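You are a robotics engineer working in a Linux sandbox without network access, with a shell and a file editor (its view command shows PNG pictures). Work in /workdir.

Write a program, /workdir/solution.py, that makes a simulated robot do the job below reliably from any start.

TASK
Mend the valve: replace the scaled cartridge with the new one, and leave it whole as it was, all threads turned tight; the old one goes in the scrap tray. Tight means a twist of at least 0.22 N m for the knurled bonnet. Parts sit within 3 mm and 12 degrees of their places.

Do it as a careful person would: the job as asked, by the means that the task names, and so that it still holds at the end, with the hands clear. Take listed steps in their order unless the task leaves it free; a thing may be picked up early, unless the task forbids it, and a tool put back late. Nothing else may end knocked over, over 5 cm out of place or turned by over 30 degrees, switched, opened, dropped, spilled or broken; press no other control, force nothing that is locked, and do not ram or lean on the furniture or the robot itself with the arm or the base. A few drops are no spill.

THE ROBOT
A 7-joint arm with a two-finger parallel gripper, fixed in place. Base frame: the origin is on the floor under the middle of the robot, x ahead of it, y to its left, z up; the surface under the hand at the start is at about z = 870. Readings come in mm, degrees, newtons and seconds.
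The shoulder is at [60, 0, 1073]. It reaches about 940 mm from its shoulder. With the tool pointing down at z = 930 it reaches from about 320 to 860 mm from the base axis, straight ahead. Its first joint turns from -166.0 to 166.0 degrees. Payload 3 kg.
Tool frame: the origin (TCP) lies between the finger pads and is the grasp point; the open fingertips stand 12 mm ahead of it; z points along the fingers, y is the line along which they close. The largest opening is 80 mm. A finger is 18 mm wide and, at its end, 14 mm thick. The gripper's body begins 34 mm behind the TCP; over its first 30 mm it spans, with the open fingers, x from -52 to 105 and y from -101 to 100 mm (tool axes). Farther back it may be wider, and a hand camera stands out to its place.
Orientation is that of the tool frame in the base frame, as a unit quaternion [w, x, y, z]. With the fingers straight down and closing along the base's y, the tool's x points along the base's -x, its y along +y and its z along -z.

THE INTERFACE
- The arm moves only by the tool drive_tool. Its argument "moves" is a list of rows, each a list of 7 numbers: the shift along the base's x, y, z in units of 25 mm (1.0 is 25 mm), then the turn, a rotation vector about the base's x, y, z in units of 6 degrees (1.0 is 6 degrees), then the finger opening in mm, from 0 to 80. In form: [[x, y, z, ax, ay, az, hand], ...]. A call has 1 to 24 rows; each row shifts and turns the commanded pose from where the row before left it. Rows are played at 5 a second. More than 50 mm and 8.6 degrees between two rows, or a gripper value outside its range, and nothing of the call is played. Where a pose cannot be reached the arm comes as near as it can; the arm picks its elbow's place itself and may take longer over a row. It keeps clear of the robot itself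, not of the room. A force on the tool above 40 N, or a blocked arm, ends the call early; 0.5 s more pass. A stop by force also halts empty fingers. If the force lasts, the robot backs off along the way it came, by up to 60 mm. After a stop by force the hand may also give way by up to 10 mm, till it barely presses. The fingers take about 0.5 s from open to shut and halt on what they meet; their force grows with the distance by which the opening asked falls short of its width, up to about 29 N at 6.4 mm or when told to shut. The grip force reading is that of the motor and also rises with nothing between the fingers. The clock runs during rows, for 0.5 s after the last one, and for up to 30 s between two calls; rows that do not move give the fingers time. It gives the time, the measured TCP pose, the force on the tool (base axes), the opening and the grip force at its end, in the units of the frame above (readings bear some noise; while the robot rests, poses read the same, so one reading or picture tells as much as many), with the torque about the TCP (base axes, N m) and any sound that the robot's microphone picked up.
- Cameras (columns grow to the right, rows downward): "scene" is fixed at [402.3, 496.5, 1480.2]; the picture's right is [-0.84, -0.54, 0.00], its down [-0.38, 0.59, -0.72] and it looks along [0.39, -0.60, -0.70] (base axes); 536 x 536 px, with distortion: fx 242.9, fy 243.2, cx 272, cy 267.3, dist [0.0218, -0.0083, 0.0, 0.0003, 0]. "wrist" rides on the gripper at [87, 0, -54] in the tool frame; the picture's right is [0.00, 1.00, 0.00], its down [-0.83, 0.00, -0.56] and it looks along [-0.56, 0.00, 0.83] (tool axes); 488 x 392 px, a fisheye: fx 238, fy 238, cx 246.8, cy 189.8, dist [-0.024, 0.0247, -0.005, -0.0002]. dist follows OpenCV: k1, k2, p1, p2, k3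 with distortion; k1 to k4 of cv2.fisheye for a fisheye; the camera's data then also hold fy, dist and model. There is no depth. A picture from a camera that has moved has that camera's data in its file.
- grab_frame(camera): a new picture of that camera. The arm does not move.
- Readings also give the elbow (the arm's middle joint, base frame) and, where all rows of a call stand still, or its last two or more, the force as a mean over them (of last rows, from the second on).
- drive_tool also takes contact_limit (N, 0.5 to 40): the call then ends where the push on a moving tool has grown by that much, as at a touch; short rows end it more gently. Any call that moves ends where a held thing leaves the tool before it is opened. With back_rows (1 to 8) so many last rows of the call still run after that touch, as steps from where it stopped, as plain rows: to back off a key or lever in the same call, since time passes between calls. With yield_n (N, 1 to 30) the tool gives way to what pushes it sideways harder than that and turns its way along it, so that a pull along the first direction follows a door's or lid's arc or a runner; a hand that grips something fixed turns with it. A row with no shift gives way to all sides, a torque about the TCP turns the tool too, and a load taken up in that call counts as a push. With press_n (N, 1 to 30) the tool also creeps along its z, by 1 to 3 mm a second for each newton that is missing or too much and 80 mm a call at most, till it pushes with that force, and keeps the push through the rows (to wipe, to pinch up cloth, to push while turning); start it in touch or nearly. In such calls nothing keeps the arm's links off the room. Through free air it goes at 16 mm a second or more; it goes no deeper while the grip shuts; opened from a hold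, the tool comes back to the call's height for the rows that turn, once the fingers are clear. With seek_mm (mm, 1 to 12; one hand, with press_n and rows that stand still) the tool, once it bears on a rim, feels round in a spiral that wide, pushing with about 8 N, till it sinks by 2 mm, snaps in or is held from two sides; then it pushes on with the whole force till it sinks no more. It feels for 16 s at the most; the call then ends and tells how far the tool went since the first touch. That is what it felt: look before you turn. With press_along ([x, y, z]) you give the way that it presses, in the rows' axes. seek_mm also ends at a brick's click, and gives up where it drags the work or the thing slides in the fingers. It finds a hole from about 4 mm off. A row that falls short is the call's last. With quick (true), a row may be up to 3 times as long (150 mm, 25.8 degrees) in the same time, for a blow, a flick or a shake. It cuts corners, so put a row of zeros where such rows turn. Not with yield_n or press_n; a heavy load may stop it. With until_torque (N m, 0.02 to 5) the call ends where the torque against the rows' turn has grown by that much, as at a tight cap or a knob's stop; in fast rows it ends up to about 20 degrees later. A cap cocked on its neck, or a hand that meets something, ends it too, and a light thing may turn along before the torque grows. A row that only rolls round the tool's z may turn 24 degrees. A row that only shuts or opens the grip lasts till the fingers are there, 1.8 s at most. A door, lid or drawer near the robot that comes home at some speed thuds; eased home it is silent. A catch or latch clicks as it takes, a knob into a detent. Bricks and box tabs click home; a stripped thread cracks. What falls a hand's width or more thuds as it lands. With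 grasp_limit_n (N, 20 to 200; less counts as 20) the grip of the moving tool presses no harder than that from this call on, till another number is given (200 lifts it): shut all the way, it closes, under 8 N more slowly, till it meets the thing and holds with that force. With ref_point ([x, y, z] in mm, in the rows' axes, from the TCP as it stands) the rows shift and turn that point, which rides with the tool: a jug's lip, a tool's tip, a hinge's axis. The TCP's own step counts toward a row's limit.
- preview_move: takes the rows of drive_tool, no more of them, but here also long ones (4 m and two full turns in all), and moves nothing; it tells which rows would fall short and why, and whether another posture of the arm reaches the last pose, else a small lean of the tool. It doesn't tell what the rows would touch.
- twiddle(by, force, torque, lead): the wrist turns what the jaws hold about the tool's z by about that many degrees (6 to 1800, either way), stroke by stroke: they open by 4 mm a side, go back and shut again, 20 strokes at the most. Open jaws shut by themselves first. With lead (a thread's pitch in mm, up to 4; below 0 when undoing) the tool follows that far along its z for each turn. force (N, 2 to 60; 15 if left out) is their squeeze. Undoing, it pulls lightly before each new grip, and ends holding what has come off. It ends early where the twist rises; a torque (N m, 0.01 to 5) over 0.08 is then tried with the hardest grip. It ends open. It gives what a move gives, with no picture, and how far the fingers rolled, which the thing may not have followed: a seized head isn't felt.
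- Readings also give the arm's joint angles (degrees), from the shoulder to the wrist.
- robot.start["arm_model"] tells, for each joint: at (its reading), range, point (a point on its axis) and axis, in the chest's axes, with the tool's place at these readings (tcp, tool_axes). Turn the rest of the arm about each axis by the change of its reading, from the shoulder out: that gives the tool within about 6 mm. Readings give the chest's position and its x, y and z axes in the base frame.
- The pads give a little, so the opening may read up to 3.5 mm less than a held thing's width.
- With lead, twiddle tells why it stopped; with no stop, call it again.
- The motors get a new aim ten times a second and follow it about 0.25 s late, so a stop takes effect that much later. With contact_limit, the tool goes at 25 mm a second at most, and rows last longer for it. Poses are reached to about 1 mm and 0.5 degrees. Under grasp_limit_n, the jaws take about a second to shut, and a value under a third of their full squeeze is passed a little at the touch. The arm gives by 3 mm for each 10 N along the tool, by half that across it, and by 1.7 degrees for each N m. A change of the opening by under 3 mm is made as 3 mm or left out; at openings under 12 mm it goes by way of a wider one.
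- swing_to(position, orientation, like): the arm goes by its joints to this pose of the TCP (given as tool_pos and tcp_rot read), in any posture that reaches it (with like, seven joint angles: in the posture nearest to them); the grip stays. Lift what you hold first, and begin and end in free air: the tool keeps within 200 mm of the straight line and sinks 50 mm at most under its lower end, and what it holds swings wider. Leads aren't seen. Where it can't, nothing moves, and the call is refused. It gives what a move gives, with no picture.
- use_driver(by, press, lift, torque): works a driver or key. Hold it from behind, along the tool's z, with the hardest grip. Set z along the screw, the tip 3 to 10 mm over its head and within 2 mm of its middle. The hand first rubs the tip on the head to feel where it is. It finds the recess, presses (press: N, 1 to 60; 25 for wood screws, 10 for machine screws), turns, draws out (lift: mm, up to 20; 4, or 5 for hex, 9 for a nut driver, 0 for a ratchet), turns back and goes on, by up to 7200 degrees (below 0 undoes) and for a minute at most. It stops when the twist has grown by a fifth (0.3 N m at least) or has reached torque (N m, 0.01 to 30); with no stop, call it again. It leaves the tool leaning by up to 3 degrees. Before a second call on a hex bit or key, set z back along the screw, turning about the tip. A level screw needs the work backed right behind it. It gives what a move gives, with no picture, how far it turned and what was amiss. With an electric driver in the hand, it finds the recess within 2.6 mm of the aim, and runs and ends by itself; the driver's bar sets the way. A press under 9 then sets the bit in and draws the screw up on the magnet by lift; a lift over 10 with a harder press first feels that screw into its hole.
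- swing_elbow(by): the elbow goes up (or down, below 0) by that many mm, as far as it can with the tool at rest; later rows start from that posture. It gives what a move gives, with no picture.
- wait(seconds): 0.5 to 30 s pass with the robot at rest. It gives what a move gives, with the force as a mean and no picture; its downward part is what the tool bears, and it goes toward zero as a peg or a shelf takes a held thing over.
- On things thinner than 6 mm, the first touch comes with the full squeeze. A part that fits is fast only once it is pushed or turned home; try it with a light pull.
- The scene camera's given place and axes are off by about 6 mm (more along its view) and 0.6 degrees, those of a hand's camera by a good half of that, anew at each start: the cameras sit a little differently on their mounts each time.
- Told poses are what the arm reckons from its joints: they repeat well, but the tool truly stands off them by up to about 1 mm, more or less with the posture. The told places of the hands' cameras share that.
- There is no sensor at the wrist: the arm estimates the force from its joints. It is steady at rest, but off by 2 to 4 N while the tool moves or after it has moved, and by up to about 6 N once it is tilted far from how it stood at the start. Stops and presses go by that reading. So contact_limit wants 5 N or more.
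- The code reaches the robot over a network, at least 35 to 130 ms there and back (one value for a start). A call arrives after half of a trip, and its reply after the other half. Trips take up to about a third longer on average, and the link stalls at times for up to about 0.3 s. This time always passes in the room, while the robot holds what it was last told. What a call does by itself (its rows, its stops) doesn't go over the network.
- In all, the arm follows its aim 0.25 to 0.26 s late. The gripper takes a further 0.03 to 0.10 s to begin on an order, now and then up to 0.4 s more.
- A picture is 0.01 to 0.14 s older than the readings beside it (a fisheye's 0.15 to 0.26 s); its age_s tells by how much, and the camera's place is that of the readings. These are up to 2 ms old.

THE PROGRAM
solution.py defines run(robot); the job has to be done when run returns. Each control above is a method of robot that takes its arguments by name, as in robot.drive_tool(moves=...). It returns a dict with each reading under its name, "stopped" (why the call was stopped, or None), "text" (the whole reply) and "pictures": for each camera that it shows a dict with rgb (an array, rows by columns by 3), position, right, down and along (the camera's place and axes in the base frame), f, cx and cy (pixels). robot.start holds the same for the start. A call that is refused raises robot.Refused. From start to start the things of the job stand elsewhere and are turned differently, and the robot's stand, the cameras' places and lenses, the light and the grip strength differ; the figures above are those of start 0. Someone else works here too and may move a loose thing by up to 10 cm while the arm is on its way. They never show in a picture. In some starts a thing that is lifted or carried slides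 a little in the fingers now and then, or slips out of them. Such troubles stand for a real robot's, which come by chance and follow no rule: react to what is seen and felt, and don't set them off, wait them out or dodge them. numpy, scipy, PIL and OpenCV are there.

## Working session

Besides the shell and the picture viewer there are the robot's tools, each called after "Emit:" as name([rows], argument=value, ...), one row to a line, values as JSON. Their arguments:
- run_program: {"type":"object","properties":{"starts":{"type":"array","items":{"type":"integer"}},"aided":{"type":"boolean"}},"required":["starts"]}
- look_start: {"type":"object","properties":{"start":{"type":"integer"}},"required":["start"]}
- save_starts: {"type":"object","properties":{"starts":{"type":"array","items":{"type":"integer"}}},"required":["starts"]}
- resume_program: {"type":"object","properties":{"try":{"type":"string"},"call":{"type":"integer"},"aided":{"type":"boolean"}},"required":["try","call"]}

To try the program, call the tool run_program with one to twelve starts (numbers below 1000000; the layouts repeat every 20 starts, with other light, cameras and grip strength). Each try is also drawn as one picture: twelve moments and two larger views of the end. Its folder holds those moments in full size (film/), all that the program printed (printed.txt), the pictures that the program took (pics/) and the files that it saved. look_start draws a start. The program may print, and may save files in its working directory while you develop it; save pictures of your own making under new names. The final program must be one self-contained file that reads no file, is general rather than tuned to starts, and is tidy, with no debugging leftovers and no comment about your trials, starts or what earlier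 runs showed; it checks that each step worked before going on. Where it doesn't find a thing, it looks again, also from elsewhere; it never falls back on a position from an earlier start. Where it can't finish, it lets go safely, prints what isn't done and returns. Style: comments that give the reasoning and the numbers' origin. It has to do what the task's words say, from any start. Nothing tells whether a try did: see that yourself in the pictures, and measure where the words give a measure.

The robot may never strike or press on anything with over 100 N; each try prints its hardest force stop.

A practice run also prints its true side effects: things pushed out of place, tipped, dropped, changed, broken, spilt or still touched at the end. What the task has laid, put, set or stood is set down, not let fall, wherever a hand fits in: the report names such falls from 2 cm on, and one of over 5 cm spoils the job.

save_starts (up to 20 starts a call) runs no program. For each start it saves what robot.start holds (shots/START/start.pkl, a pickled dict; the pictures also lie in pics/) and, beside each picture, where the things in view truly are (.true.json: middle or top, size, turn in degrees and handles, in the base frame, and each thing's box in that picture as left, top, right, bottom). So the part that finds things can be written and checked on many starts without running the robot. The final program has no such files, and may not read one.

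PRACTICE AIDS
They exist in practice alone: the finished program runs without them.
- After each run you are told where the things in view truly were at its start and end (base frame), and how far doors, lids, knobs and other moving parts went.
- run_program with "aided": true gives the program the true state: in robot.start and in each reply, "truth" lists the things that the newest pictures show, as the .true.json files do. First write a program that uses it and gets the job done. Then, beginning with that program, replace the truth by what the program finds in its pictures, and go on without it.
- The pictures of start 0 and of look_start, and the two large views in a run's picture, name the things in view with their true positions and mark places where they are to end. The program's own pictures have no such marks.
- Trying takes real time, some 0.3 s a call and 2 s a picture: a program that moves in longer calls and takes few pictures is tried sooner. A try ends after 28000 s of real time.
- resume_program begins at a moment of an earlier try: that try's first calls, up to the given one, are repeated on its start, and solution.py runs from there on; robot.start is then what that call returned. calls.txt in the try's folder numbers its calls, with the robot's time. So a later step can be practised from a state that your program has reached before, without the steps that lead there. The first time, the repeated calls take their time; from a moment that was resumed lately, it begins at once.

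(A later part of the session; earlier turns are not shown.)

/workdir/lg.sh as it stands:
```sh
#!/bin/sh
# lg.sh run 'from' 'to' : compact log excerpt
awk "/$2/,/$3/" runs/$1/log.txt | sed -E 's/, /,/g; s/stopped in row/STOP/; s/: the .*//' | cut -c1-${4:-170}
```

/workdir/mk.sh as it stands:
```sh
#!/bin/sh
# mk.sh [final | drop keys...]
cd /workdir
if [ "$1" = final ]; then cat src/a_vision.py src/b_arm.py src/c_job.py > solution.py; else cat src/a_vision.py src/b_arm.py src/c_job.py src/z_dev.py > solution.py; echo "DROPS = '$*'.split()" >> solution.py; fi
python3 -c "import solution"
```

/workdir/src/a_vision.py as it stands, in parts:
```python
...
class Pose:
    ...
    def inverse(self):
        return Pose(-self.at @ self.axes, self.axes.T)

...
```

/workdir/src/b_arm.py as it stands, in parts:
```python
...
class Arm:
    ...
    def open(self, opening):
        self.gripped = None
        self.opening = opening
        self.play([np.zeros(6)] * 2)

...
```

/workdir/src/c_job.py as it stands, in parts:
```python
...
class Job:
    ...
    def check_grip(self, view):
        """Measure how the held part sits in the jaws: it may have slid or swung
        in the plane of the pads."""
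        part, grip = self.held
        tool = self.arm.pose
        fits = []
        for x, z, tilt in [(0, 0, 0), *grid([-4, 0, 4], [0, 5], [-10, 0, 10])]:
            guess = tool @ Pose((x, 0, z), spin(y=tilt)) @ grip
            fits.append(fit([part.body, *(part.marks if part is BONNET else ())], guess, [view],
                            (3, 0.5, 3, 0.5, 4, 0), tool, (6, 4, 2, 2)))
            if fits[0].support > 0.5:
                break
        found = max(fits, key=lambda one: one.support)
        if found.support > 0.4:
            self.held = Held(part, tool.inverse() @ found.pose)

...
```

```bash
cd /workdir; ./lg.sh 023_start15 '>> lay_in_tray' '<< lay_in_tray' 150;  ./lg.sh 023_start15 '>> bring_over' '<< feed' 150; ./lg.sh 023_start15 '>> tighten' '<< tighten' 90 | tail -30
```

```text
>> lay_in_tray
#99 t138.1 13r  [579.6,422.4,957.7] h90.2 l0.4 F [0.8,1.1,-1.0] Mz -0.03 w 8.3 K[697,154,884]-41/0 S[578,422,933]-90/0 N[468,419,900]-94/0 V[605,275,9
#100 PIC 14 K[697,154,884]-41/0 S[578,422,933]-90/0 N[468,419,900]-94/0 V[605,275,920]-90
<< tray_is_at 50 0.98
>> set_down <[579.4,421.6,929.4] yaw -90.0 lean 180.0>
#101 t139.1 2r  [579.4,421.5,957.6] h90.2 l0.3 F [1.7,1.0,-0.6] Mz -0.04 w 8.3 K[697,154,884]-41/0 S[578,421,933]-90/0 N[468,419,900]-94/0 V[605,275,9
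#102 t140.1 2r  [579.3,421.1,947.1] h89.8 l0.1 F [0.1,0.1,-0.3] Mz 0.08 w 8.3 K[697,154,884]-41/0 S[578,421,922]-90/0 N[468,419,900]-94/0 V[605,275,92
#103 t143.1 14r conta [579.3,421.5,929.3] h89.7 l0.1 F [0.6,0.1,0.4] Mz 0.05 w 8.3 K[697,154,884]-41/0 S[578,421,905]-90/0 N[468,419,900]-94/0 V[605,2
#104 t144.3 5r conta [579.4,421.6,929.3] h89.7 l0.1 F [0.7,0.1,0.1] Mz 0.03 w 8.3 K[697,154,884]-41/0 S[578,421,905]-90/0 N[468,419,900]-94/0 V[605,27
#105 t145.5 2r  [579.4,421.6,929.3] h89.7 l0.1 F [0.9,0.3,-0.5] Mz 0.04 w 30.4 K[697,154,884]-41/0 S[578,421,904]-90/0 N[468,419,900]-94/0 V[605,275,9
#106 t147.4 7r  [579.9,421.0,1060.3] h89.7 l0.1 F [1.0,0.7,-0.6] Mz -0.01 w 30.4 K[697,154,884]-41/0 S[578,421,904]-90/0 N[468,419,900]-94/0 V[605,275
<< set_down None 
<< lay_in_tray None 
>> bring_over_valve 0
#128 t166.8 2r  [469.5,420.0,956.5] h85.8 l0.4 F [0.2,0.4,0.4] Mz -0.05 w 8.3 K[697,154,884]-41/0 S[578,421,904]-90/0 N[468,419,932]-94/0 V[605,275,92
#129 t170.4 15r  [605.8,276.4,1040.1] h90.0 l0.8 F [0.1,0.4,0.0] Mz -0.05 w 8.3 K[697,154,884]-41/0 S[578,421,904]-90/0 N[604,275,1016]-90/1 V[605,275
#130 PIC 22 K[697,154,884]-41/0 S[578,421,904]-90/0 N[604,275,1016]-90/1 V[605,275,920]-90
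>> check_grip .
     fit check_grip Fit(<[606.6,274.6,986.5] yaw -179.9 lean 0.7> sup 0.48)
     fit check_grip Fit(<[606.5,275.3,985.7] yaw -179.9 lean 1.4> sup 0.53)
     fit check_grip Fit(<[606.6,274.4,986.6] yaw -179.9 lean 2.1> sup 0.55)
     fit check_grip Fit(<[606.6,273.0,987.1] yaw -179.9 lean 7.2> sup 0.57)
     fit check_grip Fit(<[608.1,285.2,984.2] yaw -179.9 lean 8.1> sup 0.37)
     fit check_grip Fit(<[606.6,275.1,985.1] yaw -179.9 lean 2.0> sup 0.61)
     fit check_grip Fit(<[606.7,271.5,981.7] yaw -179.9 lean 8.6> sup 0.29)
     fit check_grip Fit(<[607.3,282.5,988.5] yaw -179.9 lean 8.8> sup 0.37)
     fit check_grip Fit(<[606.6,274.6,986.5] yaw -179.9 lean 0.7> sup 0.48)
     fit check_grip Fit(<[606.6,272.8,986.9] yaw -179.9 lean 5.5> sup 0.32)
     fit check_grip Fit(<[606.5,276.7,983.8] yaw -179.9 lean 4.5> sup 0.54)
     fit check_grip Fit(<[606.5,275.3,985.2] yaw -179.9 lean 0.2> sup 0.50)
     fit check_grip Fit(<[606.6,270.1,981.2] yaw -179.9 lean 7.9> sup 0.19)
     fit check_grip Fit(<[606.4,276.1,985.3] yaw -179.9 lean 4.8> sup 0.59)
     fit check_grip Fit(<[606.5,275.0,986.6] yaw -179.9 lean 1.2> sup 0.58)
     fit check_grip Fit(<[605.5,262.6,986.4] yaw -179.9 lean 10.0> sup 0.23)
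     fit check_grip Fit(<[606.5,277.0,982.4] yaw -179.9 lean 6.3> sup 0.41)
     fit check_grip Fit(<[606.4,275.8,981.1] yaw -179.9 lean 2.4> sup 0.34)
     fit check_grip Fit(<[606.1,265.2,982.0] yaw -179.9 lean 9.0> sup 0.16)
<< check_grip None grip <[0.5,-0.9,55.0] yaw 89.9 lean 178.8>[-0.02  -0.001 -1.   ] part <[606.6,275.1,985.1] yaw -179.9 lean 2.0>
     fit bring_over_valve Fit(<[605.7,275.6,870.0] yaw 179.6 lean 0.0> sup 0.69)
<< bring_over_valve None valve <[605.7,275.6,870.0] yaw 179.6 lean 0.0>
>> feed <[605.7,275.6,942.0] yaw 179.6 lean 0.0> 976.00 .
#131 t171.8 2r  [604.0,274.8,1034.9] h89.0 l1.3 F [0.2,1.2,0.1] Mz -0.1 w 8.3 K[697,154,884]-41/0 S[578,421,904]-90/0 N[603,274,1010]-91/1 V[605,275,9
#132 t172.6 1r  [604.0,275.0,1034.9] h89.2 l1.3 F [0.2,1.1,0.1] Mz -0.11 w 8.3 K[697,154,884]-41/0 S[578,421,904]-90/0 N[603,275,1010]-91/1 V[605,275,
#133 t178.0 24r conta [604.4,275.2,998.6] h89.2 l1.3 F [0.2,-0.2,0.0] Mz 0.0 w 8.3 K[697,154,884]-41/0 S[578,421,904]-90/0 N[603,275,974]-91/1 V[605,2
#134 t179.5 6r conta [604.5,275.2,997.4] h89.2 l1.3 F [-0.1,0.5,0.3] Mz -0.01 w 8.3 K[697,154,884]-41/0 S[578,421,904]-90/0 N[603,275,973]-91/1 V[605,
#135 t180.8 5r conta [604.4,275.2,997.4] h89.2 l1.3 F [0.1,0.6,0.4] Mz -0.01 w 8.3 K[697,154,884]-41/0 S[578,421,904]-90/0 N[603,275,973]-91/1 V[605,2
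<< feed None 
>> bring_over_valve -179.92
#155 t199.5 2r  [697.9,152.7,921.1] h89.8 l0.3 F [-0.1,1.3,-1.5] Mz 0.05 w 50.8 K[698,154,916]-41/0 S[578,421,904]-90/0 N[603,276,972]-91/0 V[605,275,
#156 t203.2 16r  [604.5,275.0,1032.0] h89.8 l0.2 F [0.9,0.6,-1.0] Mz -0.1 w 50.8 K[604,276,1027]-41/0 S[578,421,904]-90/0 N[603,276,972]-91/0 V[605,27
#157 PIC 28 K[604,276,1027]-41/0 S[578,421,904]-90/0 N[603,276,972]-91/0 V[605,275,920]-90
>> check_grip .
     fit check_grip Fit(<[605.6,275.5,1013.2] yaw -0.1 lean 0.8> sup 0.76)
<< check_grip None grip <[-0.5,-1.1,18.8] yaw -90.1 lean 179.4>[-0.011  0.    -1.   ] part <[605.6,275.5,1013.2] yaw -0.1 lean 0.8>
     fit bring_over_valve Fit(<[605.8,275.9,870.0] yaw 179.5 lean 0.0> sup 0.75)
<< bring_over_valve None valve <[605.8,275.9,870.0] yaw 179.5 lean 0.0>
>> feed <[605.8,275.9,970.0] yaw -0.4 lean 0.0> 1003.00 .
#158 t204.3 2r  [604.4,275.1,1025.5] h89.4 l0.4 F [1.1,0.9,-1.1] Mz 0.04 w 50.8 K[604,276,1020]-42/1 S[578,421,904]-90/0 N[603,276,972]-91/0 V[605,275
#159 t205.1 1r  [604.5,275.1,1025.7] h89.4 l0.4 F [1.0,0.9,-1.1] Mz 0.05 w 50.8 K[605,276,1020]-42/1 S[578,421,904]-90/0 N[603,276,972]-91/0 V[605,275
#160 t210.4 24r conta [604.8,275.5,989.8] h89.4 l0.4 F [-0.3,-0.3,-1.2] Mz 0.06 w 50.8 K[605,276,985]-42/1 S[578,421,904]-90/0 N[603,276,972]-91/0 V[6
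#161 t211.8 6r conta [604.9,275.4,989.2] h89.4 l0.4 F [-0.1,0.1,0.2] Mz 0.08 w 50.8 K[605,276,984]-42/1 S[578,421,904]-90/0 N[603,276,972]-91/0 V[605,
#162 t213.1 5r conta [604.8,275.4,989.2] h89.4 l0.2 F [0.6,0.1,0.5] Mz 0.06 w 50.8 K[605,276,984]-42/1 S[578,421,904]-90/0 N[603,276,972]-91/0 V[605,2
<< feed None 
#227 t297.2 1r  [605.6,274.9,978.2] h147.4 l0.1 F [-1.0,-0.8,7.1] Mz -0.02 w 50.3 K[605,27
#228 t297.9 1r  [605.6,274.8,978.1] h145.4 l0.1 F [-0.4,-0.4,8.4] Mz -0.13 w 50.3 K[605,27
#229 t298.7 1r  [605.6,274.8,978.1] h143.4 l0.1 F [-2.6,-3.0,8.7] Mz -0.06 w 50.3 K[605,27
#230 t299.4 1r  [605.6,274.8,978.1] h141.7 l0.1 F [-2.1,-2.3,7.8] Mz -0.04 w 50.3 K[605,27
#231 t300.2 1r  [605.6,274.8,978.1] h139.5 l0.1 F [-1.7,-0.1,6.7] Mz -0.02 w 50.3 K[605,27
#232 t300.9 1r  [605.5,274.8,978.1] h137.5 l0.3 F [-4.3,-1.3,9.4] Mz -0.09 w 50.3 K[605,27
#233 t301.7 1r  [605.5,274.8,978.1] h135.5 l0.3 F [0.4,1.5,7.6] Mz -0.05 w 50.3 K[605,275,
#234 t302.4 1r  [605.5,274.8,978.1] h133.3 l0.1 F [-3.4,-1.7,9.8] Mz -0.06 w 50.3 K[605,27
#235 t303.2 1r  [605.5,274.8,978.1] h131.6 l0.1 F [-2.7,-0.5,7.1] Mz 0.07 w 50.3 K[605,275
#236 t303.9 1r  [605.5,274.7,978.0] h129.4 l0.2 F [-1.2,-0.4,7.1] Mz 0.0 w 50.3 K[605,275,
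#237 t304.7 1r  [605.5,274.7,978.0] h127.5 l0.3 F [-2.6,-1.1,9.6] Mz -0.01 w 50.3 K[605,27
#238 t305.4 1r  [605.5,274.7,978.0] h125.4 l0.2 F [-3.1,-1.7,6.3] Mz -0.02 w 50.3 K[605,27
#239 t306.2 1r  [605.5,274.7,978.0] h123.4 l0.1 F [-4.5,-2.2,8.8] Mz -0.03 w 50.3 K[605,27
#240 t306.9 1r  [605.5,274.7,978.0] h121.7 l0.1 F [-3.8,-1.2,6.6] Mz 0.01 w 50.3 K[605,275
#241 t307.7 1r  [605.5,274.7,978.0] h119.5 l0.1 F [-1.3,-0.3,4.8] Mz 0.03 w 50.3 K[605,275
#242 t308.4 1r  [605.5,274.8,977.9] h117.2 l0.3 F [-4.5,-2.9,6.3] Mz -0.02 w 50.3 K[605,27
#243 t309.2 1r  [605.5,274.8,977.9] h115.6 l0.2 F [-3.2,-2.8,8.5] Mz -0.02 w 50.3 K[605,27
#244 t309.9 1r  [605.5,274.8,977.9] h113.5 l0.2 F [1.2,-0.1,7.5] Mz -0.02 w 50.3 K[605,275
#245 t310.7 1r  [605.5,274.8,977.9] h111.5 l0.2 F [-2.7,-0.6,6.0] Mz -0.09 w 50.3 K[605,27
#246 t311.4 1r  [605.4,274.8,977.9] h109.5 l0.1 F [-3.2,-1.8,10.6] Mz -0.02 w 50.3 K[605,2
#247 t312.1 1r  [605.4,274.7,977.9] h107.4 l0.1 F [0.7,0.9,6.4] Mz -0.07 w 50.3 K[605,275,
#248 t312.9 1r  [605.4,274.8,977.9] h105.7 l0.2 F [-4.0,-2.3,10.0] Mz -0.02 w 50.3 K[605,2
#249 t313.6 1r  [605.4,274.8,977.8] h103.6 l0.3 F [0.7,0.4,5.3] Mz -0.05 w 50.3 K[605,275,
#250 t314.4 1r  [605.4,274.8,977.8] h101.9 l0.2 F [-3.0,-2.4,6.7] Mz 0.08 w 50.2 K[605,275
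#251 t315.1 1r  [605.4,274.8,977.7] h100.1 l0.3 F [2.3,-0.5,5.3] Mz 0.26 w 50.2 K[605,275,
#252 t315.9 1r  [605.4,274.9,977.6] h98.3 l0.4 F [-0.5,-0.5,2.9] Mz 0.38 w 50.2 K[605,275,
#253 t316.8 1r  [605.5,274.5,977.5] h95.9 l0.4 F [0.5,-1.6,5.6] Mz 0.2 w 50.0 K[605,275,97
#254 t317.6 1r  [605.5,275.0,977.4] h94.6 l0.4 F [2.1,-0.5,7.3] Mz 0.72 w 50.0 K[605,276,9
#255 t319.6 2r  [605.3,274.9,977.3] h94.5 l0.4 F [0.5,0.0,-1.0] Mz 0.01 w 66.0 K[605,276,9
<< tighten 0.71 
```

```bash
cd /workdir; python3 - <<'EOF'
def sub(path, old, new):
    s=open(path).read(); assert s.count(old)==1, (path, old, s.count(old)); open(path,'w').write(s.replace(old,new))
C='src/c_job.py'
sub(C,'''        found = max(fits, key=lambda one: one.support)
        if found.support > 0.4:
            self.held''','''        # Of fits that are about as good, the one that swung least is the likeliest.
        found = max(fits, key=lambda one: one.support - 0.015 * ((tool @ grip).inverse() @ one.pose).lean)
        if found.support > 0.4:
            self.held''')
EOF
./mk.sh ot nt && echo ok
```

```text
ok
```

Emit:
run_program(starts=[2,6,9], aided=true)

```text
start 2: the program ran to its end; ended at 566 s after 376 calls; force stops 0; side effects: wj scaled was dropped, not set down; picture: runs/024_start2/film.png
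truly, at the start (base frame, mm): new cartridge middle [530.0, 326.0, 900.0], turned 5.0 degrees; knurled bonnet middle [605.0, 225.0, 973.0], turned -90.0 degrees; scaled cartridge middle [604.0, 225.0, 972.0], turned -90.0 degrees; tray top [508.0, 466.0, 874.0], turned -84.0 degrees
truly, at the end (base frame, mm): new cartridge middle [604.0, 225.0, 972.0], turned -87.0 degrees; knurled bonnet middle [606.0, 226.0, 973.0], turned -54.0 degrees; scaled cartridge middle [572.0, 292.0, 886.0], turned -51.0 degrees; tray top [508.0, 466.0, 874.0], turned -84.0 degrees; shower valve middle [606.0, 226.0, 920.0], turned -90.0 degrees; canvas drop cloth middle [717.0, 445.0, 891.0], its own corners [[695.0, 453.0, 872.0], [773.0, 321.0, 871.0], [711.0, 394.0, 928.0], [612.0, 581.0, 872.0]], 17% lying open; stone sample middle [520.0, 69.0, 878.0], turned -96.0 degrees; scrap tray middle [508.0, 466.0, 881.0], turned -84.0 degrees; shower valve leaflet middle [938.0, 405.0, 1003.0], turned -93.0 degrees; island cabinet drawer middle [631.0, 450.0, 740.0], slid to 0.0 (shut 0.0, open 400.0); flood light head middle [758.0, -95.0, 1023.0], turned to 0.0 degrees (shut 0.0, open 60.0)
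truly, parts that move: flood light head turns from 0 (shut) to 60 (open) degrees: 0 at the start, 0 to 0 on the way, 0 at the end; island cabinet drawer slides from 0 (shut) to 400 (open) mm: 0 at the start, 0 to 0 on the way, 0 at the end; drawer cabinet drawer slides from 0 (shut) to 400 (open) mm: 0 at the start, 0 to 0 on the way, 0 at the end
Trouble: the part slipped out of the fingers.
Trouble: there is no room for the hand to take the old cartridge.
Trouble: there is no room for the hand to take the old cartridge.
Trouble: there is no room for the hand to take the old cartridge.
Trouble: there is no room for the hand to take the old cartridge.
Trouble: the part slipped out of the fingers.
The bonnet is tight, at 0.66 N m.
Not done: put the old cartridge in the tray.

start 6: the program ran to its end; ended at 432 s after 254 calls; force stops 0; side effects: none; picture: runs/024_start6/film.png
truly, at the start (base frame, mm): new cartridge middle [687.0, 312.0, 900.0], turned 139.0 degrees; knurled bonnet middle [705.0, 225.0, 973.0], turned -90.0 degrees; scaled cartridge middle [704.0, 225.0, 972.0], turned -90.0 degrees; tray top [621.0, 493.0, 874.0], turned -106.0 degrees; scrap tray middle [621.0, 493.0, 881.0], turned -106.0 degrees; shower valve middle [705.0, 225.0, 920.0], turned -90.0 degrees
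truly, at the end (base frame, mm): new cartridge middle [701.0, 311.0, 887.0], turned 61.0 degrees; knurled bonnet middle [742.0, 45.0, 884.0], turned 50.0 degrees; scaled cartridge middle [599.0, 469.0, 894.0], turned 57.0 degrees; tray top [619.0, 494.0, 874.0], turned -108.0 degrees; shower valve middle [705.0, 225.0, 920.0], turned -90.0 degrees; canvas drop cloth middle [817.0, 445.0, 891.0], its own corners [[795.0, 453.0, 872.0], [873.0, 321.0, 871.0], [811.0, 394.0, 928.0], [712.0, 581.0, 872.0]], 17% lying open; scrap tray middle [619.0, 494.0, 881.0], turned -108.0 degrees; stone sample middle [620.0, 69.0, 878.0], turned -96.0 degrees; shower valve leaflet middle [1003.0, 420.0, 1003.0], turned -89.0 degrees; island cabinet drawer middle [731.0, 450.0, 740.0], slid to 0.0 (shut 0.0, open 400.0); stone sample middle [621.0, -62.0, 878.0], turned -90.0 degrees; flood light head middle [858.0, -95.0, 1023.0], turned to 0.0 degrees (shut 0.0, open 60.0)
truly, parts that move: flood light head turns from 0 (shut) to 60 (open) degrees: 0 at the start, 0 to 0 on the way, 0 at the end; island cabinet drawer slides from 0 (shut) to 400 (open) mm: 0 at the start, 0 to 0 on the way, 0 at the end; drawer cabinet drawer slides from 0 (shut) to 400 (open) mm: 0 at the start, 0 to 0 on the way, 0 at the end
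DROP ot
Trouble: the part slipped out of the fingers.
Trouble: there is no room for the hand to take the old cartridge.
Trouble: there is no room for the hand to take the old cartridge.
Trouble: there is no room for the hand to take the old cartridge.
Trouble: there is no room for the hand to take the old cartridge.
DROP nt
Trouble: the part slipped out of the fingers.
Trouble: the valve does not show clearly.
Trouble: the valve does not show clearly.
Trouble: the valve does not show clearly.
Trouble: the valve does not show clearly.
Not done: put the old cartridge in the tray; fit the new cartridge; screw the bonnet on tight.

start 9: the program ran to its end; ended at 805 s after 483 calls; force stops 0; side effects: wj scaled was dropped, not set down; picture: runs/024_start9/film.png
truly, at the start (base frame, mm): new cartridge middle [461.0, 286.0, 900.0], turned 35.0 degrees; knurled bonnet middle [555.0, 175.0, 973.0], turned -90.0 degrees; scaled cartridge middle [554.0, 175.0, 972.0], turned -90.0 degrees; tray top [471.0, 421.0, 874.0], turned -82.0 degrees; shower valve middle [555.0, 175.0, 920.0], turned -90.0 degrees; stone sample middle [470.0, 19.0, 878.0], turned -96.0 degrees; scrap tray middle [471.0, 421.0, 881.0], turned -82.0 degrees; stone sample middle [471.0, -112.0, 878.0], turned -90.0 degrees
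truly, at the end (base frame, mm): new cartridge middle [552.0, 175.0, 972.0], turned -90.0 degrees; knurled bonnet middle [553.0, 175.0, 973.0], turned -48.0 degrees; scaled cartridge middle [455.0, 429.0, 890.0], turned -178.0 degrees; tray top [471.0, 421.0, 874.0], turned -82.0 degrees; shower valve middle [553.0, 175.0, 920.0], turned -91.0 degrees; canvas drop cloth middle [667.0, 395.0, 891.0], its own corners [[645.0, 403.0, 872.0], [723.0, 271.0, 871.0], [661.0, 345.0, 928.0], [562.0, 531.0, 872.0]], 17% lying open; stone sample middle [469.0, 19.0, 878.0], turned -96.0 degrees; scrap tray middle [471.0, 421.0, 881.0], turned -82.0 degrees; shower valve leaflet middle [881.0, 360.0, 1003.0], turned -84.0 degrees; island cabinet drawer middle [581.0, 400.0, 740.0], slid to 0.0 (shut 0.0, open 400.0); stone sample middle [470.0, -112.0, 878.0], turned -90.0 degrees
truly, parts that move: flood light head turns from 0 (shut) to 60 (open) degrees: 0 at the start, 0 to 0 on the way, 0 at the end; island cabinet drawer slides from 0 (shut) to 400 (open) mm: 0 at the start, 0 to 0 on the way, 0 at the end; drawer cabinet drawer slides from 0 (shut) to 400 (open) mm: 0 at the start, 0 to 0 on the way, 0 at the end
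DROP ot
Trouble: the part slipped out of the fingers.
Trouble: there is no room for the hand to take the old cartridge.
Trouble: there is no room for the hand to take the old cartridge.
Trouble: there is no room for the hand to take the old cartridge.
Trouble: there is no room for the hand to take the old cartridge.
DROP nt
Trouble: the part slipped out of the fingers.
Trouble: the fingers met something at the new cartridge.
The bonnet is tight, at 0.61 N m.
Not done: put the old cartridge in the tray.
```

```bash
cd /workdir; for s in 2 6 9; do echo == $s; grep -B2 -E "slipped" runs/024_start$s/log.txt | grep "^#" | cut -c1-220; grep -E "^<<|^!!|LEADS|DROP" runs/024_start$s/log.txt | awk '/slipped/{p=1} p' | grep -vE "close_on|look_at_valve|set_down|look_at_tray|is_home|recover" | cut -c1-170 | uniq | head -48; done
```

```text
== 2
#98 t141.6 10r  [578.0, 299.5, 1031.4] h89.8 l0.2 F [0.9, -0.4, 1.5] Mz -0.03 w 0.0 K[706,105,884]-41/0 S[547,307,888]131/90 N[509,325,900]-97/0 V[606,225,920]-90 stopped in row 5: the held thing left the tool; the comma
#191 t327.7 3r  [532.9, 304.6, 968.3] h84.3 l0.2 F [0.0, 0.1, 0.9] Mz -0.05 w 8.2 K[706,105,884]-41/0 S[561,293,887]-47/90 N[530,304,943]-96/0 V[606,225,920]-90 
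#192 t328.9 3r  [532.6, 304.8, 993.7] h84.3 l0.3 F [-0.2, -0.6, -0.4] Mz -0.13 w 0.0 K[706,105,884]-41/0 S[572,292,886]-49/90 N[491,314,901]-124/1 V[606,225,920]-90 stopped in row 3: the held thing left the tool; the com
!! lay_in_tray the part slipped out of the fingers
!! scrap_old_cartridge the part slipped out of the fingers
<< locate <[511.2, 325.6, 870.2] yaw 0.0 lean 0.0> 
LEADS old cartridge [[553.0, 320.0, 894.0], [613.0, 225.0, 966.0], [803.0, 100.0, 998.0], [823.0, 70.0, 886.0], [858.0, -40.0, 982.0], [618.0, -165.0, 894.0]] truth [545.
<< examine <[568.4, 331.5, 887.5] yaw -137.0 lean 90.0> 
<< locate <[568.4, 331.5, 887.5] yaw -137.0 lean 90.0> 
!! handiest there is no room for the hand to take the old cartridge
!! scrap_old_cartridge there is no room for the hand to take the old cartridge
<< locate <[511.3, 325.4, 870.3] yaw 0.0 lean 0.0> 
<< examine <[568.7, 331.2, 887.5] yaw -138.3 lean 90.0> 
<< locate <[568.7, 331.2, 887.5] yaw -138.3 lean 90.0> 
!! handiest there is no room for the hand to take the old cartridge
!! scrap_old_cartridge there is no room for the hand to take the old cartridge
<< locate <[511.3, 324.9, 870.4] yaw 0.0 lean 0.0> 
<< examine <[568.6, 331.2, 887.5] yaw -138.6 lean 90.0> 
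<< locate <[568.6, 331.2, 887.5] yaw -138.6 lean 90.0> 
!! handiest there is no room for the hand to take the old cartridge
!! scrap_old_cartridge there is no room for the hand to take the old cartridge
<< locate <[511.5, 325.4, 870.4] yaw 0.0 lean 0.0> 
<< examine <[568.7, 331.9, 887.5] yaw -137.3 lean 90.0> 
<< locate <[568.7, 331.9, 887.5] yaw -137.3 lean 90.0> 
!! handiest there is no room for the hand to take the old cartridge
!! scrap_old_cartridge there is no room for the hand to take the old cartridge
<< locate <[511.2, 325.5, 870.3] yaw 0.0 lean 0.0> 
<< stand_up <[511.2, 325.5, 870.3] yaw 0.0 lean 0.0> 
<< handiest Grasp<[511.2, 325.5, 925.8] yaw -97.0 lean 180.0> h 83 
<< check_grip None grip <[1.8, -0.7, 54.2] yaw 89.8 lean 179.5>[ 0.007  0.005 -1.   ] part <[511.6, 324.1, 880.2] yaw 173.0 lean 0.4>
<< pick None 
!! bring_over_valve the part slipped out of the fingers
!! fit_new_cartridge the part slipped out of the fingers
LEADS new cartridge [[493.0, 315.0, 886.0], [513.0, 225.0, 918.0]] truth [491.0, 314.0, 900.0]
<< examine <[493.3, 313.7, 870.0] yaw -67.8 lean 0.0> 
<< locate <[493.3, 313.7, 870.0] yaw -67.8 lean 0.0> 
<< stand_up <[493.3, 313.7, 870.0] yaw 0.0 lean 0.0> 
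<< handiest Grasp<[493.3, 313.7, 925.5] yaw 147.0 lean 180.0> h -33 
<< check_grip None grip <[-1.1, -0.7, 54.6] yaw -0.1 lean 179.3>[ 0.011  0.007 -1.   ] part <[493.9, 313.0, 879.1] yaw 147.0 lean 0.7>
<< pick None 
<< check_grip None grip <[-0.1, -1.3, 53.8] yaw -0.1 lean 179.2>[-0.008  0.011 -1.   ] part <[606.0, 224.4, 987.1] yaw 179.9 lean 1.1>
<< bring_over_valve None valve <[606.3, 224.3, 870.0] yaw 179.8 lean 0.0>
<< check_grip None grip <[0.8, -0.5, 56.6] yaw -0.1 lean 178.0>[-0.034  0.005 -0.999] part <[605.4, 224.9, 977.4] yaw 179.9 lean 1.5>
<< feed None 
<< height_on_valve new cartridge 0.59
<< fit_new_cartridge None 
<< height_on_valve bonnet None
<< locate <[708.1, 105.7, 870.3] yaw 0.0 lean 0.0> 
<< stand_up <[708.1, 105.7, 870.3] yaw 0.0 lean 0.0> 
<< handiest Grasp<[708.1, 105.7, 889.3] yaw -90.0 lean 180.0> h 90 
<< check_grip None grip <[2.1, -0.4, 18.7] yaw -90.2 lean 179.6>[ 0.004  0.006 -1.   ] part <[708.1, 103.7, 878.9] yaw -0.0 lean 0.3>
== 6
#102 t150.3 3r  [631.5, 457.0, 980.6] h90.2 l26.6 F [1.4, 0.0, 0.1] Mz -0.09 w 30.3 K[742,45,884]50/0 S[599,469,894]57/84 N[687,312,900]139/0 V[705,225,920]-90 
#103 t151.9 4r  [631.5, 457.0, 980.6] h90.2 l26.6 F [1.4, -0.1, 0.2] Mz -0.09 w 0.0 K[742,45,884]50/0 S[599,469,894]57/84 N[687,312,900]139/0 V[705,225,920]-90 
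#217 t405.6 3r  [688.2, 301.4, 1031.8] h-27.6 l39.1 F [-0.8, 0.7, 0.6] Mz -0.2 w 30.3 K[742,45,884]50/0 S[599,469,894]57/84 N[701,311,887]61/90 V[705,225,920]-90 
#218 t407.2 4r  [688.1, 301.4, 1031.8] h-27.6 l39.1 F [-0.9, 0.8, 0.4] Mz -0.21 w 0.0 K[742,45,884]50/0 S[599,469,894]57/84 N[701,311,887]61/90 V[705,225,920]-90 
!! lay_in_tray the part slipped out of the fingers
!! scrap_old_cartridge the part slipped out of the fingers
<< locate <[686.8, 310.9, 870.2] yaw 0.0 lean 0.0> 
LEADS old cartridge [[706.0, 225.0, 974.0], [596.0, 470.0, 894.0], [696.0, 225.0, 918.0], [636.0, 475.0, 886.0], [741.0, 245.0, 958.0]] truth [599.0, 469.0, 894.0]
<< examine <[708.5, 223.8, 978.0] yaw 150.6 lean 155.0> 
<< locate <[708.5, 223.8, 978.0] yaw 150.6 lean 155.0> 
!! handiest there is no room for the hand to take the old cartridge
!! scrap_old_cartridge there is no room for the hand to take the old cartridge
<< locate <[686.7, 310.9, 870.2] yaw 0.0 lean 0.0> 
<< examine None 
LEADS old cartridge [[706.0, 225.0, 974.0], [596.0, 470.0, 894.0], [686.0, 220.0, 942.0], [736.0, 245.0, 958.0], [636.0, 470.0, 886.0], [631.0, 225.0, 926.0]] truth [599.
<< examine <[691.1, 228.2, 939.9] yaw -29.3 lean 25.4> 
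<< locate <[691.1, 228.2, 939.9] yaw -29.3 lean 25.4> 
!! handiest there is no room for the hand to take the old cartridge
!! scrap_old_cartridge there is no room for the hand to take the old cartridge
<< locate <[686.8, 310.5, 870.3] yaw 0.0 lean 0.0> 
<< examine <[691.0, 227.9, 939.7] yaw -0.5 lean 25.9> 
<< locate <[691.0, 227.9, 939.7] yaw -0.5 lean 25.9> 
!! handiest there is no room for the hand to take the old cartridge
!! scrap_old_cartridge there is no room for the hand to take the old cartridge
<< locate <[686.9, 310.7, 870.4] yaw 0.0 lean 0.0> 
<< examine <[700.3, 237.1, 938.4] yaw -75.0 lean 22.6> 
<< locate <[700.3, 237.1, 938.4] yaw -75.0 lean 22.6> 
!! handiest there is no room for the hand to take the old cartridge
!! scrap_old_cartridge there is no room for the hand to take the old cartridge
<< locate <[686.8, 311.0, 870.2] yaw 0.0 lean 0.0> 
<< stand_up <[686.8, 311.0, 870.2] yaw 0.0 lean 0.0> 
<< handiest Grasp<[686.8, 311.0, 928.5] yaw 138.0 lean 162.0> h -42 
<< check_grip None grip <[17.0, -0.7, 54.1] yaw 89.9 lean 163.1>[-0.291  0.006 -0.957] part <[686.2, 310.5, 879.8] yaw 47.9 lean 0.8>
<< pick None 
DROP n 1
!! bring_over_valve the part slipped out of the fingers
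!! fit_new_cartridge the part slipped out of the fingers
!! fit_new_cartridge the valve does not show clearly
== 9
#102 t150.6 3r  [470.6, 420.4, 982.3] h90.4 l51.8 F [-0.3, -0.4, 0.7] Mz -0.01 w 30.6 K[646,54,884]-39/0 S[455,429,890]-178/90 N[461,286,900]35/0 V[554,175,920]-90 
#103 t152.2 4r  [470.6, 420.4, 982.3] h90.4 l51.8 F [-0.3, -0.4, 0.7] Mz -0.02 w 0.0 K[646,54,884]-39/0 S[455,429,890]-178/90 N[461,286,900]35/0 V[554,175,920]-90 
#225 t424.1 3r  [472.8, 272.0, 981.1] h194.1 l47.0 F [0.8, 0.4, -0.3] Mz 0.04 w 30.6 K[646,54,884]-39/0 S[455,429,890]-178/90 N[465,255,887]-76/90 V[554,175,920]-90 
#226 t425.6 4r  [472.8, 272.0, 981.1] h194.1 l47.1 F [0.8, 0.4, -0.4] Mz 0.05 w 0.0 K[646,54,884]-39/0 S[455,429,890]-178/90 N[465,255,887]-76/90 V[554,175,920]-90 
!! lay_in_tray the part slipped out of the fingers
!! scrap_old_cartridge the part slipped out of the fingers
<< locate <[459.3, 287.2, 870.2] yaw 0.0 lean 0.0> 
LEADS old cartridge [[557.0, 176.0, 974.0], [452.0, 421.0, 894.0], [537.0, 176.0, 942.0], [847.0, -129.0, 998.0], [817.0, 141.0, 998.0]] truth [455.0, 429.0, 890.0]
<< examine <[539.7, 180.8, 938.1] yaw -29.8 lean 24.7> 
<< locate <[539.7, 180.8, 938.1] yaw -29.8 lean 24.7> 
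!! handiest there is no room for the hand to take the old cartridge
!! scrap_old_cartridge there is no room for the hand to take the old cartridge
<< locate <[459.7, 287.5, 870.3] yaw 0.0 lean 0.0> 
<< examine None 
LEADS old cartridge [[558.0, 175.0, 974.0], [453.0, 420.0, 894.0], [538.0, 175.0, 942.0], [828.0, -165.0, 998.0]] truth [455.0, 429.0, 890.0]
<< examine None 
<< examine <[456.3, 398.5, 887.5] yaw 92.6 lean 90.0> 
<< locate <[456.3, 398.5, 887.5] yaw 92.6 lean 90.0> 
!! handiest there is no room for the hand to take the old cartridge
!! scrap_old_cartridge there is no room for the hand to take the old cartridge
<< locate <[459.4, 287.3, 870.2] yaw 0.0 lean 0.0> 
<< examine <[456.0, 398.1, 887.5] yaw 91.5 lean 90.0> 
<< locate <[456.0, 398.1, 887.5] yaw 91.5 lean 90.0> 
!! handiest there is no room for the hand to take the old cartridge
!! scrap_old_cartridge there is no room for the hand to take the old cartridge
<< locate <[459.2, 287.6, 870.3] yaw 0.0 lean 0.0> 
<< examine <[456.0, 398.2, 887.5] yaw 91.8 lean 90.0> 
<< locate <[456.0, 398.2, 887.5] yaw 91.8 lean 90.0> 
!! handiest there is no room for the hand to take the old cartridge
!! scrap_old_cartridge there is no room for the hand to take the old cartridge
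<< locate <[460.8, 287.5, 870.3] yaw 0.0 lean 0.0> 
<< stand_up <[460.8, 287.5, 870.3] yaw 0.0 lean 0.0> 
<< handiest Grasp<[460.8, 287.5, 925.8] yaw 29.0 lean 180.0> h 209 
<< check_grip None grip <[-0.9, 0.0, 54.0] yaw 89.6 lean 179.2>[ 0.014 -0.002 -1.   ] part <[460.2, 286.5, 879.5] yaw -61.0 lean 0.7>
<< pick None 
DROP n 1
!! bring_over_valve the part slipped out of the fingers
!! fit_new_cartridge the part slipped out of the fingers
LEADS new cartridge [[473.0, 260.0, 886.0], [458.0, 175.0, 918.0]] truth [465.0, 255.0, 887.0]
<< examine <[492.9, 263.7, 887.5] yaw -165.7 lean 90.0> 
<< locate <[492.9, 263.7, 887.5] yaw -165.7 lean 90.0> 
<< handiest Grasp<[463.4, 256.2, 889.0] yaw -75.7 lean 170.0> h 104 
<< check_grip None grip <[-1.1, -29.6, 0.1] yaw 179.2 lean 90.1>[ 0.005  1.    -0.001] part <[491.6, 264.2, 895.7] yaw -178.4 lean 89.8>
<< pick None 
<< park None 
<< examine None 
LEADS new cartridge [[568.0, -25.0, 886.0], [458.0, 175.0, 926.0]] truth [564.0, -32.0, 889.0]
<< examine <[570.1, -1.9, 887.5] yaw -104.8 lean 90.0> 
<< locate <[570.1, -1.9, 887.5] yaw -104.8 lean 90.0> 
<< handiest Grasp<[561.9, -32.8, 889.0] yaw -104.8 lean 147.0> h 75 
!! pick the fingers met something at the new cartridge
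!! stand_up the fingers met something at the new cartridge
```

View /workdir/runs/024_start6/film.png

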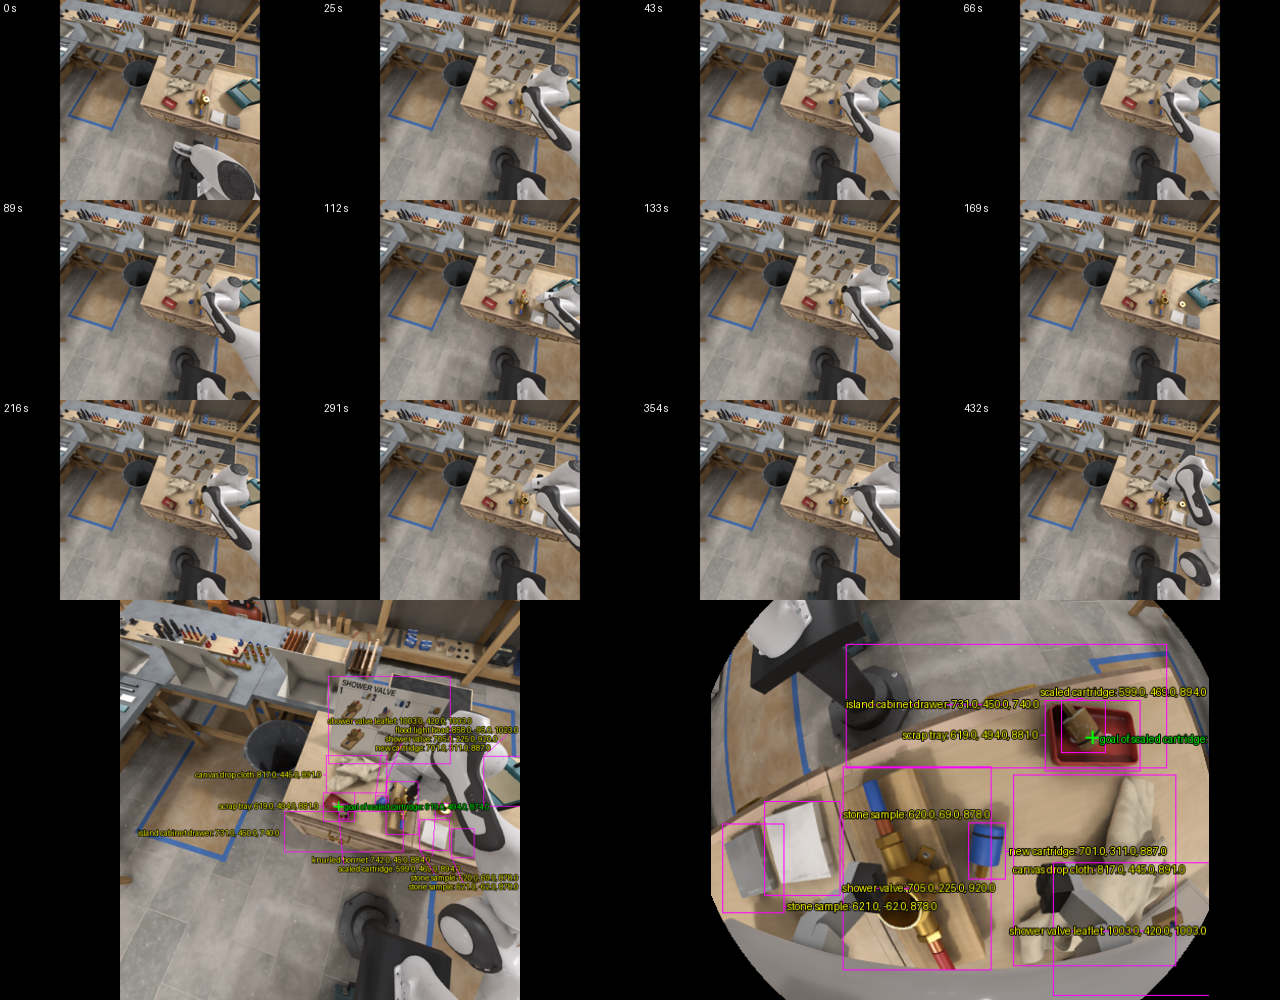

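```bash
cd /workdir; grep -A22 "DROP n" runs/024_start6/log.txt | cut -c1-110,170-330 | sed -E 's/K\[.*V\[[^ ]*//' ; grep -B4 "DROP n" runs/024_start6/log.txt | cut -c1-100,160-400; echo; awk '/DROP n/{p=1} p' runs/024_start9/log.txt | awk '/>> pick/{p=1} /<< stand_up/{p=0} p' | grep -vE "fit find|look_at|PIC|<< locate|>> locate|>> examine" | sed -E 's/K\[[^ ]* S\[[^ ]* //; s/V\[[^ ]*//; s/ F \[[^]]*\] Mz [^ ]*//; s/, /,/g' | cut -c1-150 | grep -vE "^#[0-9]+ t[0-9.]+ [0-9]+r  \[[0-9.]+,[-0-9.]+,1(09|2[0-9]|1[0-9])[0-9]\.[0-9]\]" | head -90
```

```text
DROP n 1
#217 t405.6 3r  [688.2, 301.4, 1031.8] h-27.6 l39.1 F [-0.8, 0.7, 0.6] Mz -0.2 w 30.3 K[742,45,884]50/0 S[599,
#218 t407.2 4r  [688.1, 301.4, 1031.8] h-27.6 l39.1 F [-0.9, 0.8, 0.4] Mz -0.21 w 0.0 K[742,45,884]50/0 S[599,
!! bring_over_valve the part slipped out of the fingers
!! fit_new_cartridge the part slipped out of the fingers
>> recover
#219 t408.4 2r  [688.1, 301.4, 1031.8] h-27.6 l39.1 F [-0.8, 0.7, 0.5] Mz -0.21 w 13.9 K[742,45,884]50/0 S[599
#220 t409.3 3r  [687.1, 300.7, 1038.3] h-27.7 l39.1 F [-0.4, 1.2, 0.2] Mz -0.14 w 13.9 K[742,45,884]50/0 S[599
<< recover None 
>> fit_new_cartridge
>> look_at_valve
#221 t410.2 2r  [685.4, 298.7, 1048.8] h-27.6 l39.2 F [-0.8, 1.1, -0.5] Mz -0.16 w 13.9 K[742,45,884]50/0 S[59
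#222 t411.4 18r  [684.0, 298.4, 1049.4] h-27.2 l38.8 F [-0.6, 1.1, 0.8] Mz -0.17 w 13.9 K[742,45,884]50/0 S[59
#223 PIC 57 
#224 t412.8 2r  [682.8, 298.4, 1058.8] h-27.3 l38.7 F [0.3, 2.1, 0.8] Mz -0.01 w 13.9 K[742,45,884]50/0 S[599,
#225 t413.6 18r  [682.7, 298.6, 1058.5] h-27.3 l38.7 F [0.4, 1.9, 0.8] Mz -0.02 w 13.9 K[742,45,884]50/0 S[599
#226 PIC 58 
#227 t414.6 18r  [681.1, 297.6, 1058.1] h-26.5 l38.3 F [0.4, 1.5, 0.0] Mz -0.21 w 13.9 K[742,45,884]50/0 S[599
#228 PIC 59 
!! look_at_valve the valve does not show clearly
!! fit_new_cartridge the valve does not show clearly
>> recover
#229 t415.9 2r  [681.5, 297.3, 1058.2] h-26.5 l38.3 F [0.5, 1.2, 0.1] Mz -0.2 w 28.1 K[742,45,884]50/0 S[599,4
#213 t399.2 4r  [687.0, 310.8, 1005.9] h-42.1 l17.7 F [1.4, -0.4, -0.8] Mz -0.12 w 8.2 K[742,45,884]-90 
#214 t400.4 3r  [688.7, 302.7, 1006.8] h-27.3 l17.8 F [2.1, 0.1, 0.1] Mz 0.0 w 8.2 K[742,45,884]50/0
#215 t401.6 3r  [688.2, 302.5, 1032.0] h-27.3 l17.8 F [2.2, -0.4, -2.5] Mz -0.15 w 8.2 K[742,45,884]]-90 
#216 t404.2 10r  [688.1, 301.4, 1031.8] h-27.6 l39.1 F [-0.7, 0.7, 0.5] Mz -0.2 w 8.2 K[742,45,884]5]-90 
DROP n 1

>> pick new cartridge <[492.9,263.7,887.5] yaw -165.7 lean 90.0> Grasp<[463.4,256.2,889.0] yaw -75.7 lean 170.0> h 104
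#249 t466.4 14r  [463.8,255.9,1059.9] h104.4 l10.1 w 77.5 N[465,255,887]-76/90  
#250 t467.8 4r  [462.8,256.3,944.8] h104.5 l10.0 w 77.5 N[465,255,887]-76/90  
     fit pick Fit(<[492.5,264.1,887.6] yaw -165.7 lean 90.0> sup 0.53)
>> close_on new cartridge <[492.9,263.7,887.5] yaw -165.7 lean 90.0> Grasp<[463.4,256.2,889.0] yaw -75.7 lean 170.0> h 104
#252 t469.2 3r  [463.5,256.7,922.9] h104.0 l10.0 w 77.5 N[465,255,887]-76/90  
#253 t470.0 1r  [463.7,256.2,922.8] h104.0 l10.1 w 77.5 N[465,255,887]-76/90  
#254 t472.4 9r conta [463.3,256.1,888.9] h104.0 l10.0 w 77.5 N[465,255,887]-76/90  
#255 t473.6 2r  [463.3,255.8,888.6] h104.0 l10.1 w 60.7 N[463,255,887]-76/89  
<< close_on None grip <[-0.7,-30.5,1.0] yaw -179.9 lean 89.9>[0.005 1.    0.001] part <[492.8,263.7,887.5] yaw -161.5 lean 90.0>
#256 t474.6 2r  [463.2,256.0,896.0] h104.0 l10.0 w 60.7 N[463,256,894]-76/89  
>> check_grip .
     fit check_grip Fit(<[491.6,264.2,895.7] yaw -178.4 lean 89.8> sup 0.58)
<< check_grip None grip <[-1.1,-29.6,0.1] yaw 179.2 lean 90.1>[ 0.005  1.    -0.001] part <[491.6,264.2,895.7] yaw -178.4 lean 89.8>
<< pick None 
>> park
>> set_down <[599.2,-40.3,887.4] yaw -15.0 lean 176.0>
#259 t481.7 3r  [463.3,255.9,944.8] h104.0 l10.0 w 60.7 N[463,255,943]-76/89  
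#260 t486.8 22r  [599.2,-39.7,919.2] h164.8 l4.3 w 60.7 N[599,-40,918]-15/89  
#261 t487.8 2r  [599.5,-40.6,905.4] h165.3 l4.0 w 60.7 N[599,-41,904]-15/90  
#262 t490.5 14r conta [600.4,-39.8,889.6] h165.3 l4.0 w 60.7 N[600,-40,888]-15/90  stopped in row 11: the force on the tool changed by as much as was 
#263 t491.7 7r conta [599.6,-40.6,889.5] h165.3 l4.0 w 60.7 N[599,-41,888]-15/90  stopped in row 3: the force on the tool changed by as much as was as
#264 t492.7 2r  [599.7,-40.5,889.5] h165.3 l4.0 w 72.7 N[564,-32,889]165/90  
#265 t494.9 8r  [599.5,-41.0,1060.4] h165.3 l4.0 w 72.7 N[564,-32,889]165/90  
<< set_down None 
<< park None 
#266 t500.3 24r  [599.7,-33.3,1085.3] h-10.8 l1.3 w 72.7 N[564,-32,889]165/90  
<< examine None 
LEADS new cartridge [[568.0,-25.0,886.0],[458.0,175.0,926.0]] truth [564.0,-32.0,889.0]
<< examine <[570.1,-1.9,887.5] yaw -104.8 lean 90.0> 
>> handiest new cartridge . .
<< handiest Grasp<[561.9,-32.8,889.0] yaw -104.8 lean 147.0> h 75 
>> pick new cartridge <[570.1,-1.9,887.5] yaw -104.8 lean 90.0> Grasp<[561.9,-32.8,889.0] yaw -104.8 lean 147.0> h 75
#293 t552.5 15r  [561.2,-32.6,1059.9] h75.0 l33.0 w 50.7 N[564,-32,889]165/90  
#294 t553.9 4r  [562.9,-32.7,944.0] h75.3 l33.3 w 50.7 N[564,-32,889]165/90  
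     fit pick Fit(<[570.4,-2.5,887.6] yaw -104.8 lean 90.0> sup 0.64)
>> close_on new cartridge <[570.1,-1.9,887.5] yaw -104.8 lean 90.0> Grasp<[561.9,-32.8,889.0] yaw -104.8 lean 147.0> h 75
#296 t555.2 3r  [561.6,-33.4,923.4] h75.3 l33.0 w 50.7 N[564,-32,889]165/90  
#297 t556.0 1r  [561.5,-33.5,923.5] h75.3 l32.9 w 50.7 N[564,-32,889]165/90  
#298 t558.5 9r conta [562.2,-32.8,893.9] h75.3 l32.9 w 50.7 N[564,-32,889]165/90  stopped in row 9: the force on the tool changed by as much as was as
#299 t559.6 2r conta [561.6,-33.1,893.7] h75.4 l32.8 w 50.7 N[564,-32,889]165/90  stopped in row 2: the force on the tool changed by as much as was as
!! close_on the fingers met something at the new cartridge
!! pick the fingers met something at the new cartridge
!! stand_up the fingers met something at the new cartridge
!! fit_new_cartridge the fingers met something at the new cartridge
>> recover
#300 t560.8 2r  [561.8,-33.1,893.7] h75.4 l32.9 w 64.5 N[564,-32,889]165/90  
#301 t563.0 8r  [561.8,-33.1,1060.5] h75.4 l32.9 w 64.7 N[564,-32,889]165/90  
<< recover None 
>> fit_new_cartridge
#302 t565.3 8r  [552.8,215.3,1059.5] h90.0 l0.3 w 64.7 N[564,-32,889]165/90  
>> is_home new cartridge .
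<< is_home False 
>> stand_up new cartridge
<< examine <[570.0,-2.1,887.5] yaw -104.6 lean 90.0> 
>> handiest new cartridge . .
<< handiest Grasp<[562.0,-33.0,889.0] yaw -104.6 lean 147.0> h 75 
>> pick new cartridge <[570.0,-2.1,887.5] yaw -104.6 lean 90.0> Grasp<[562.0,-33.0,889.0] yaw -104.6 lean 147.0> h 75
#315 t592.5 15r  [561.7,-32.5,1059.6] h75.2 l33.4 w 50.7 N[564,-32,889]165/90  
#316 t593.9 4r  [561.2,-33.2,944.5] h75.7 l32.8 w 50.7 N[564,-32,889]165/90  
     fit pick Fit(<[570.3,-2.5,887.7] yaw -104.6 lean 90.0> sup 0.56)
>> close_on new cartridge <[570.0,-2.1,887.5] yaw -104.6 lean 90.0> Grasp<[562.0,-33.0,889.0] yaw -104.6 lean 147.0> h 75
#318 t595.2 3r  [562.7,-33.3,922.7] h75.6 l32.8 w 50.7 N[564,-32,889]165/90  
#319 t596.0 1r  [562.7,-33.3,922.8] h75.6 l32.8 w 50.7 N[564,-32,889]165/90  
#320 t598.4 9r conta [562.7,-33.0,889.5] h76.0 l32.4 w 50.7 N[564,-32,889]165/90  
#321 t600.1 2r  [562.9,-33.2,889.5] h75.6 l32.8 w 34.1 N[564,-32,889]166/90  
<< close_on None grip <[-25.8,-0.1,19.0] yaw -0.3 lean 122.8>[ 0.841  0.004 -0.541] part <[570.9,-2.3,887.5] yaw -96.9 lean 90.0>
#322 t601.1 2r  [562.0,-33.3,896.0] h75.3 l33.1 w 34.1 N[563,-32,895]165/91  
>> check_grip .
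     fit check_grip Fit(<[570.3,-2.0,894.4] yaw 72.1 lean 90.4> sup 0.43)
     fit check_grip Fit(<[569.8,-3.9,902.3] yaw 75.2 lean 102.3> sup 0.38)
     fit check_grip Fit(<[570.4,-1.7,894.4] yaw 72.6 lean 90.4> sup 0.39)
     fit check_grip Fit(<[569.9,-3.3,886.9] yaw -104.7 lean 79.0> sup 0.37)
     fit check_grip Fit(<[571.7,2.9,899.5] yaw 75.2 lean 100.7> sup 0.13)
     fit check_grip Fit(<[571.7,3.0,893.2] yaw 71.5 lean 90.3> sup 0.23)
     fit check_grip Fit(<[570.2,-2.3,888.4] yaw -104.6 lean 81.3> sup 0.43)
     fit check_grip Fit(<[569.7,-4.2,902.2] yaw 75.2 lean 102.2> sup 0.33)
     fit check_grip Fit(<[570.3,-2.0,894.4] yaw 72.1 lean 90.4> sup 0.43)
     fit check_grip Fit(<[570.0,-3.0,888.1] yaw -104.6 lean 80.8> sup 0.36)
     fit check_grip Fit(<[571.1,0.5,900.6] yaw 75.2 lean 101.5> sup 0.13)
     fit check_grip Fit(<[570.9,0.2,890.0] yaw 72.5 lean 90.4> sup 0.00)
     fit check_grip Fit(<[570.0,-2.9,887.9] yaw -104.6 lean 80.5> sup 0.43)
     fit check_grip Fit(<[569.6,-4.4,902.3] yaw 75.2 lean 102.4> sup 0.29)
     fit check_grip Fit(<[570.2,-2.4,894.3] yaw 70.5 lean 90.2> sup 0.29)
     fit check_grip Fit(<[569.8,-3.8,887.4] yaw -104.6 lean 79.6> sup 0.36)
     fit check_grip Fit(<[570.0,-3.2,893.4] yaw 75.2 lean 100.4> sup 0.00)
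     fit check_grip Fit(<[570.0,-3.0,887.8] yaw 72.5 lean 90.4> sup 0.00)
     fit check_grip Fit(<[569.8,-3.8,882.3] yaw -104.6 lean 80.4> sup 0.00)
<< check_grip None grip <[-26.2,-0.1,19.0] yaw -0.3 lean 122.8>[ 0.841  0.004 -0.541] part <[570.3,-2.0,894.4] yaw 72.1 lean 90.4>
<< pick None 
```

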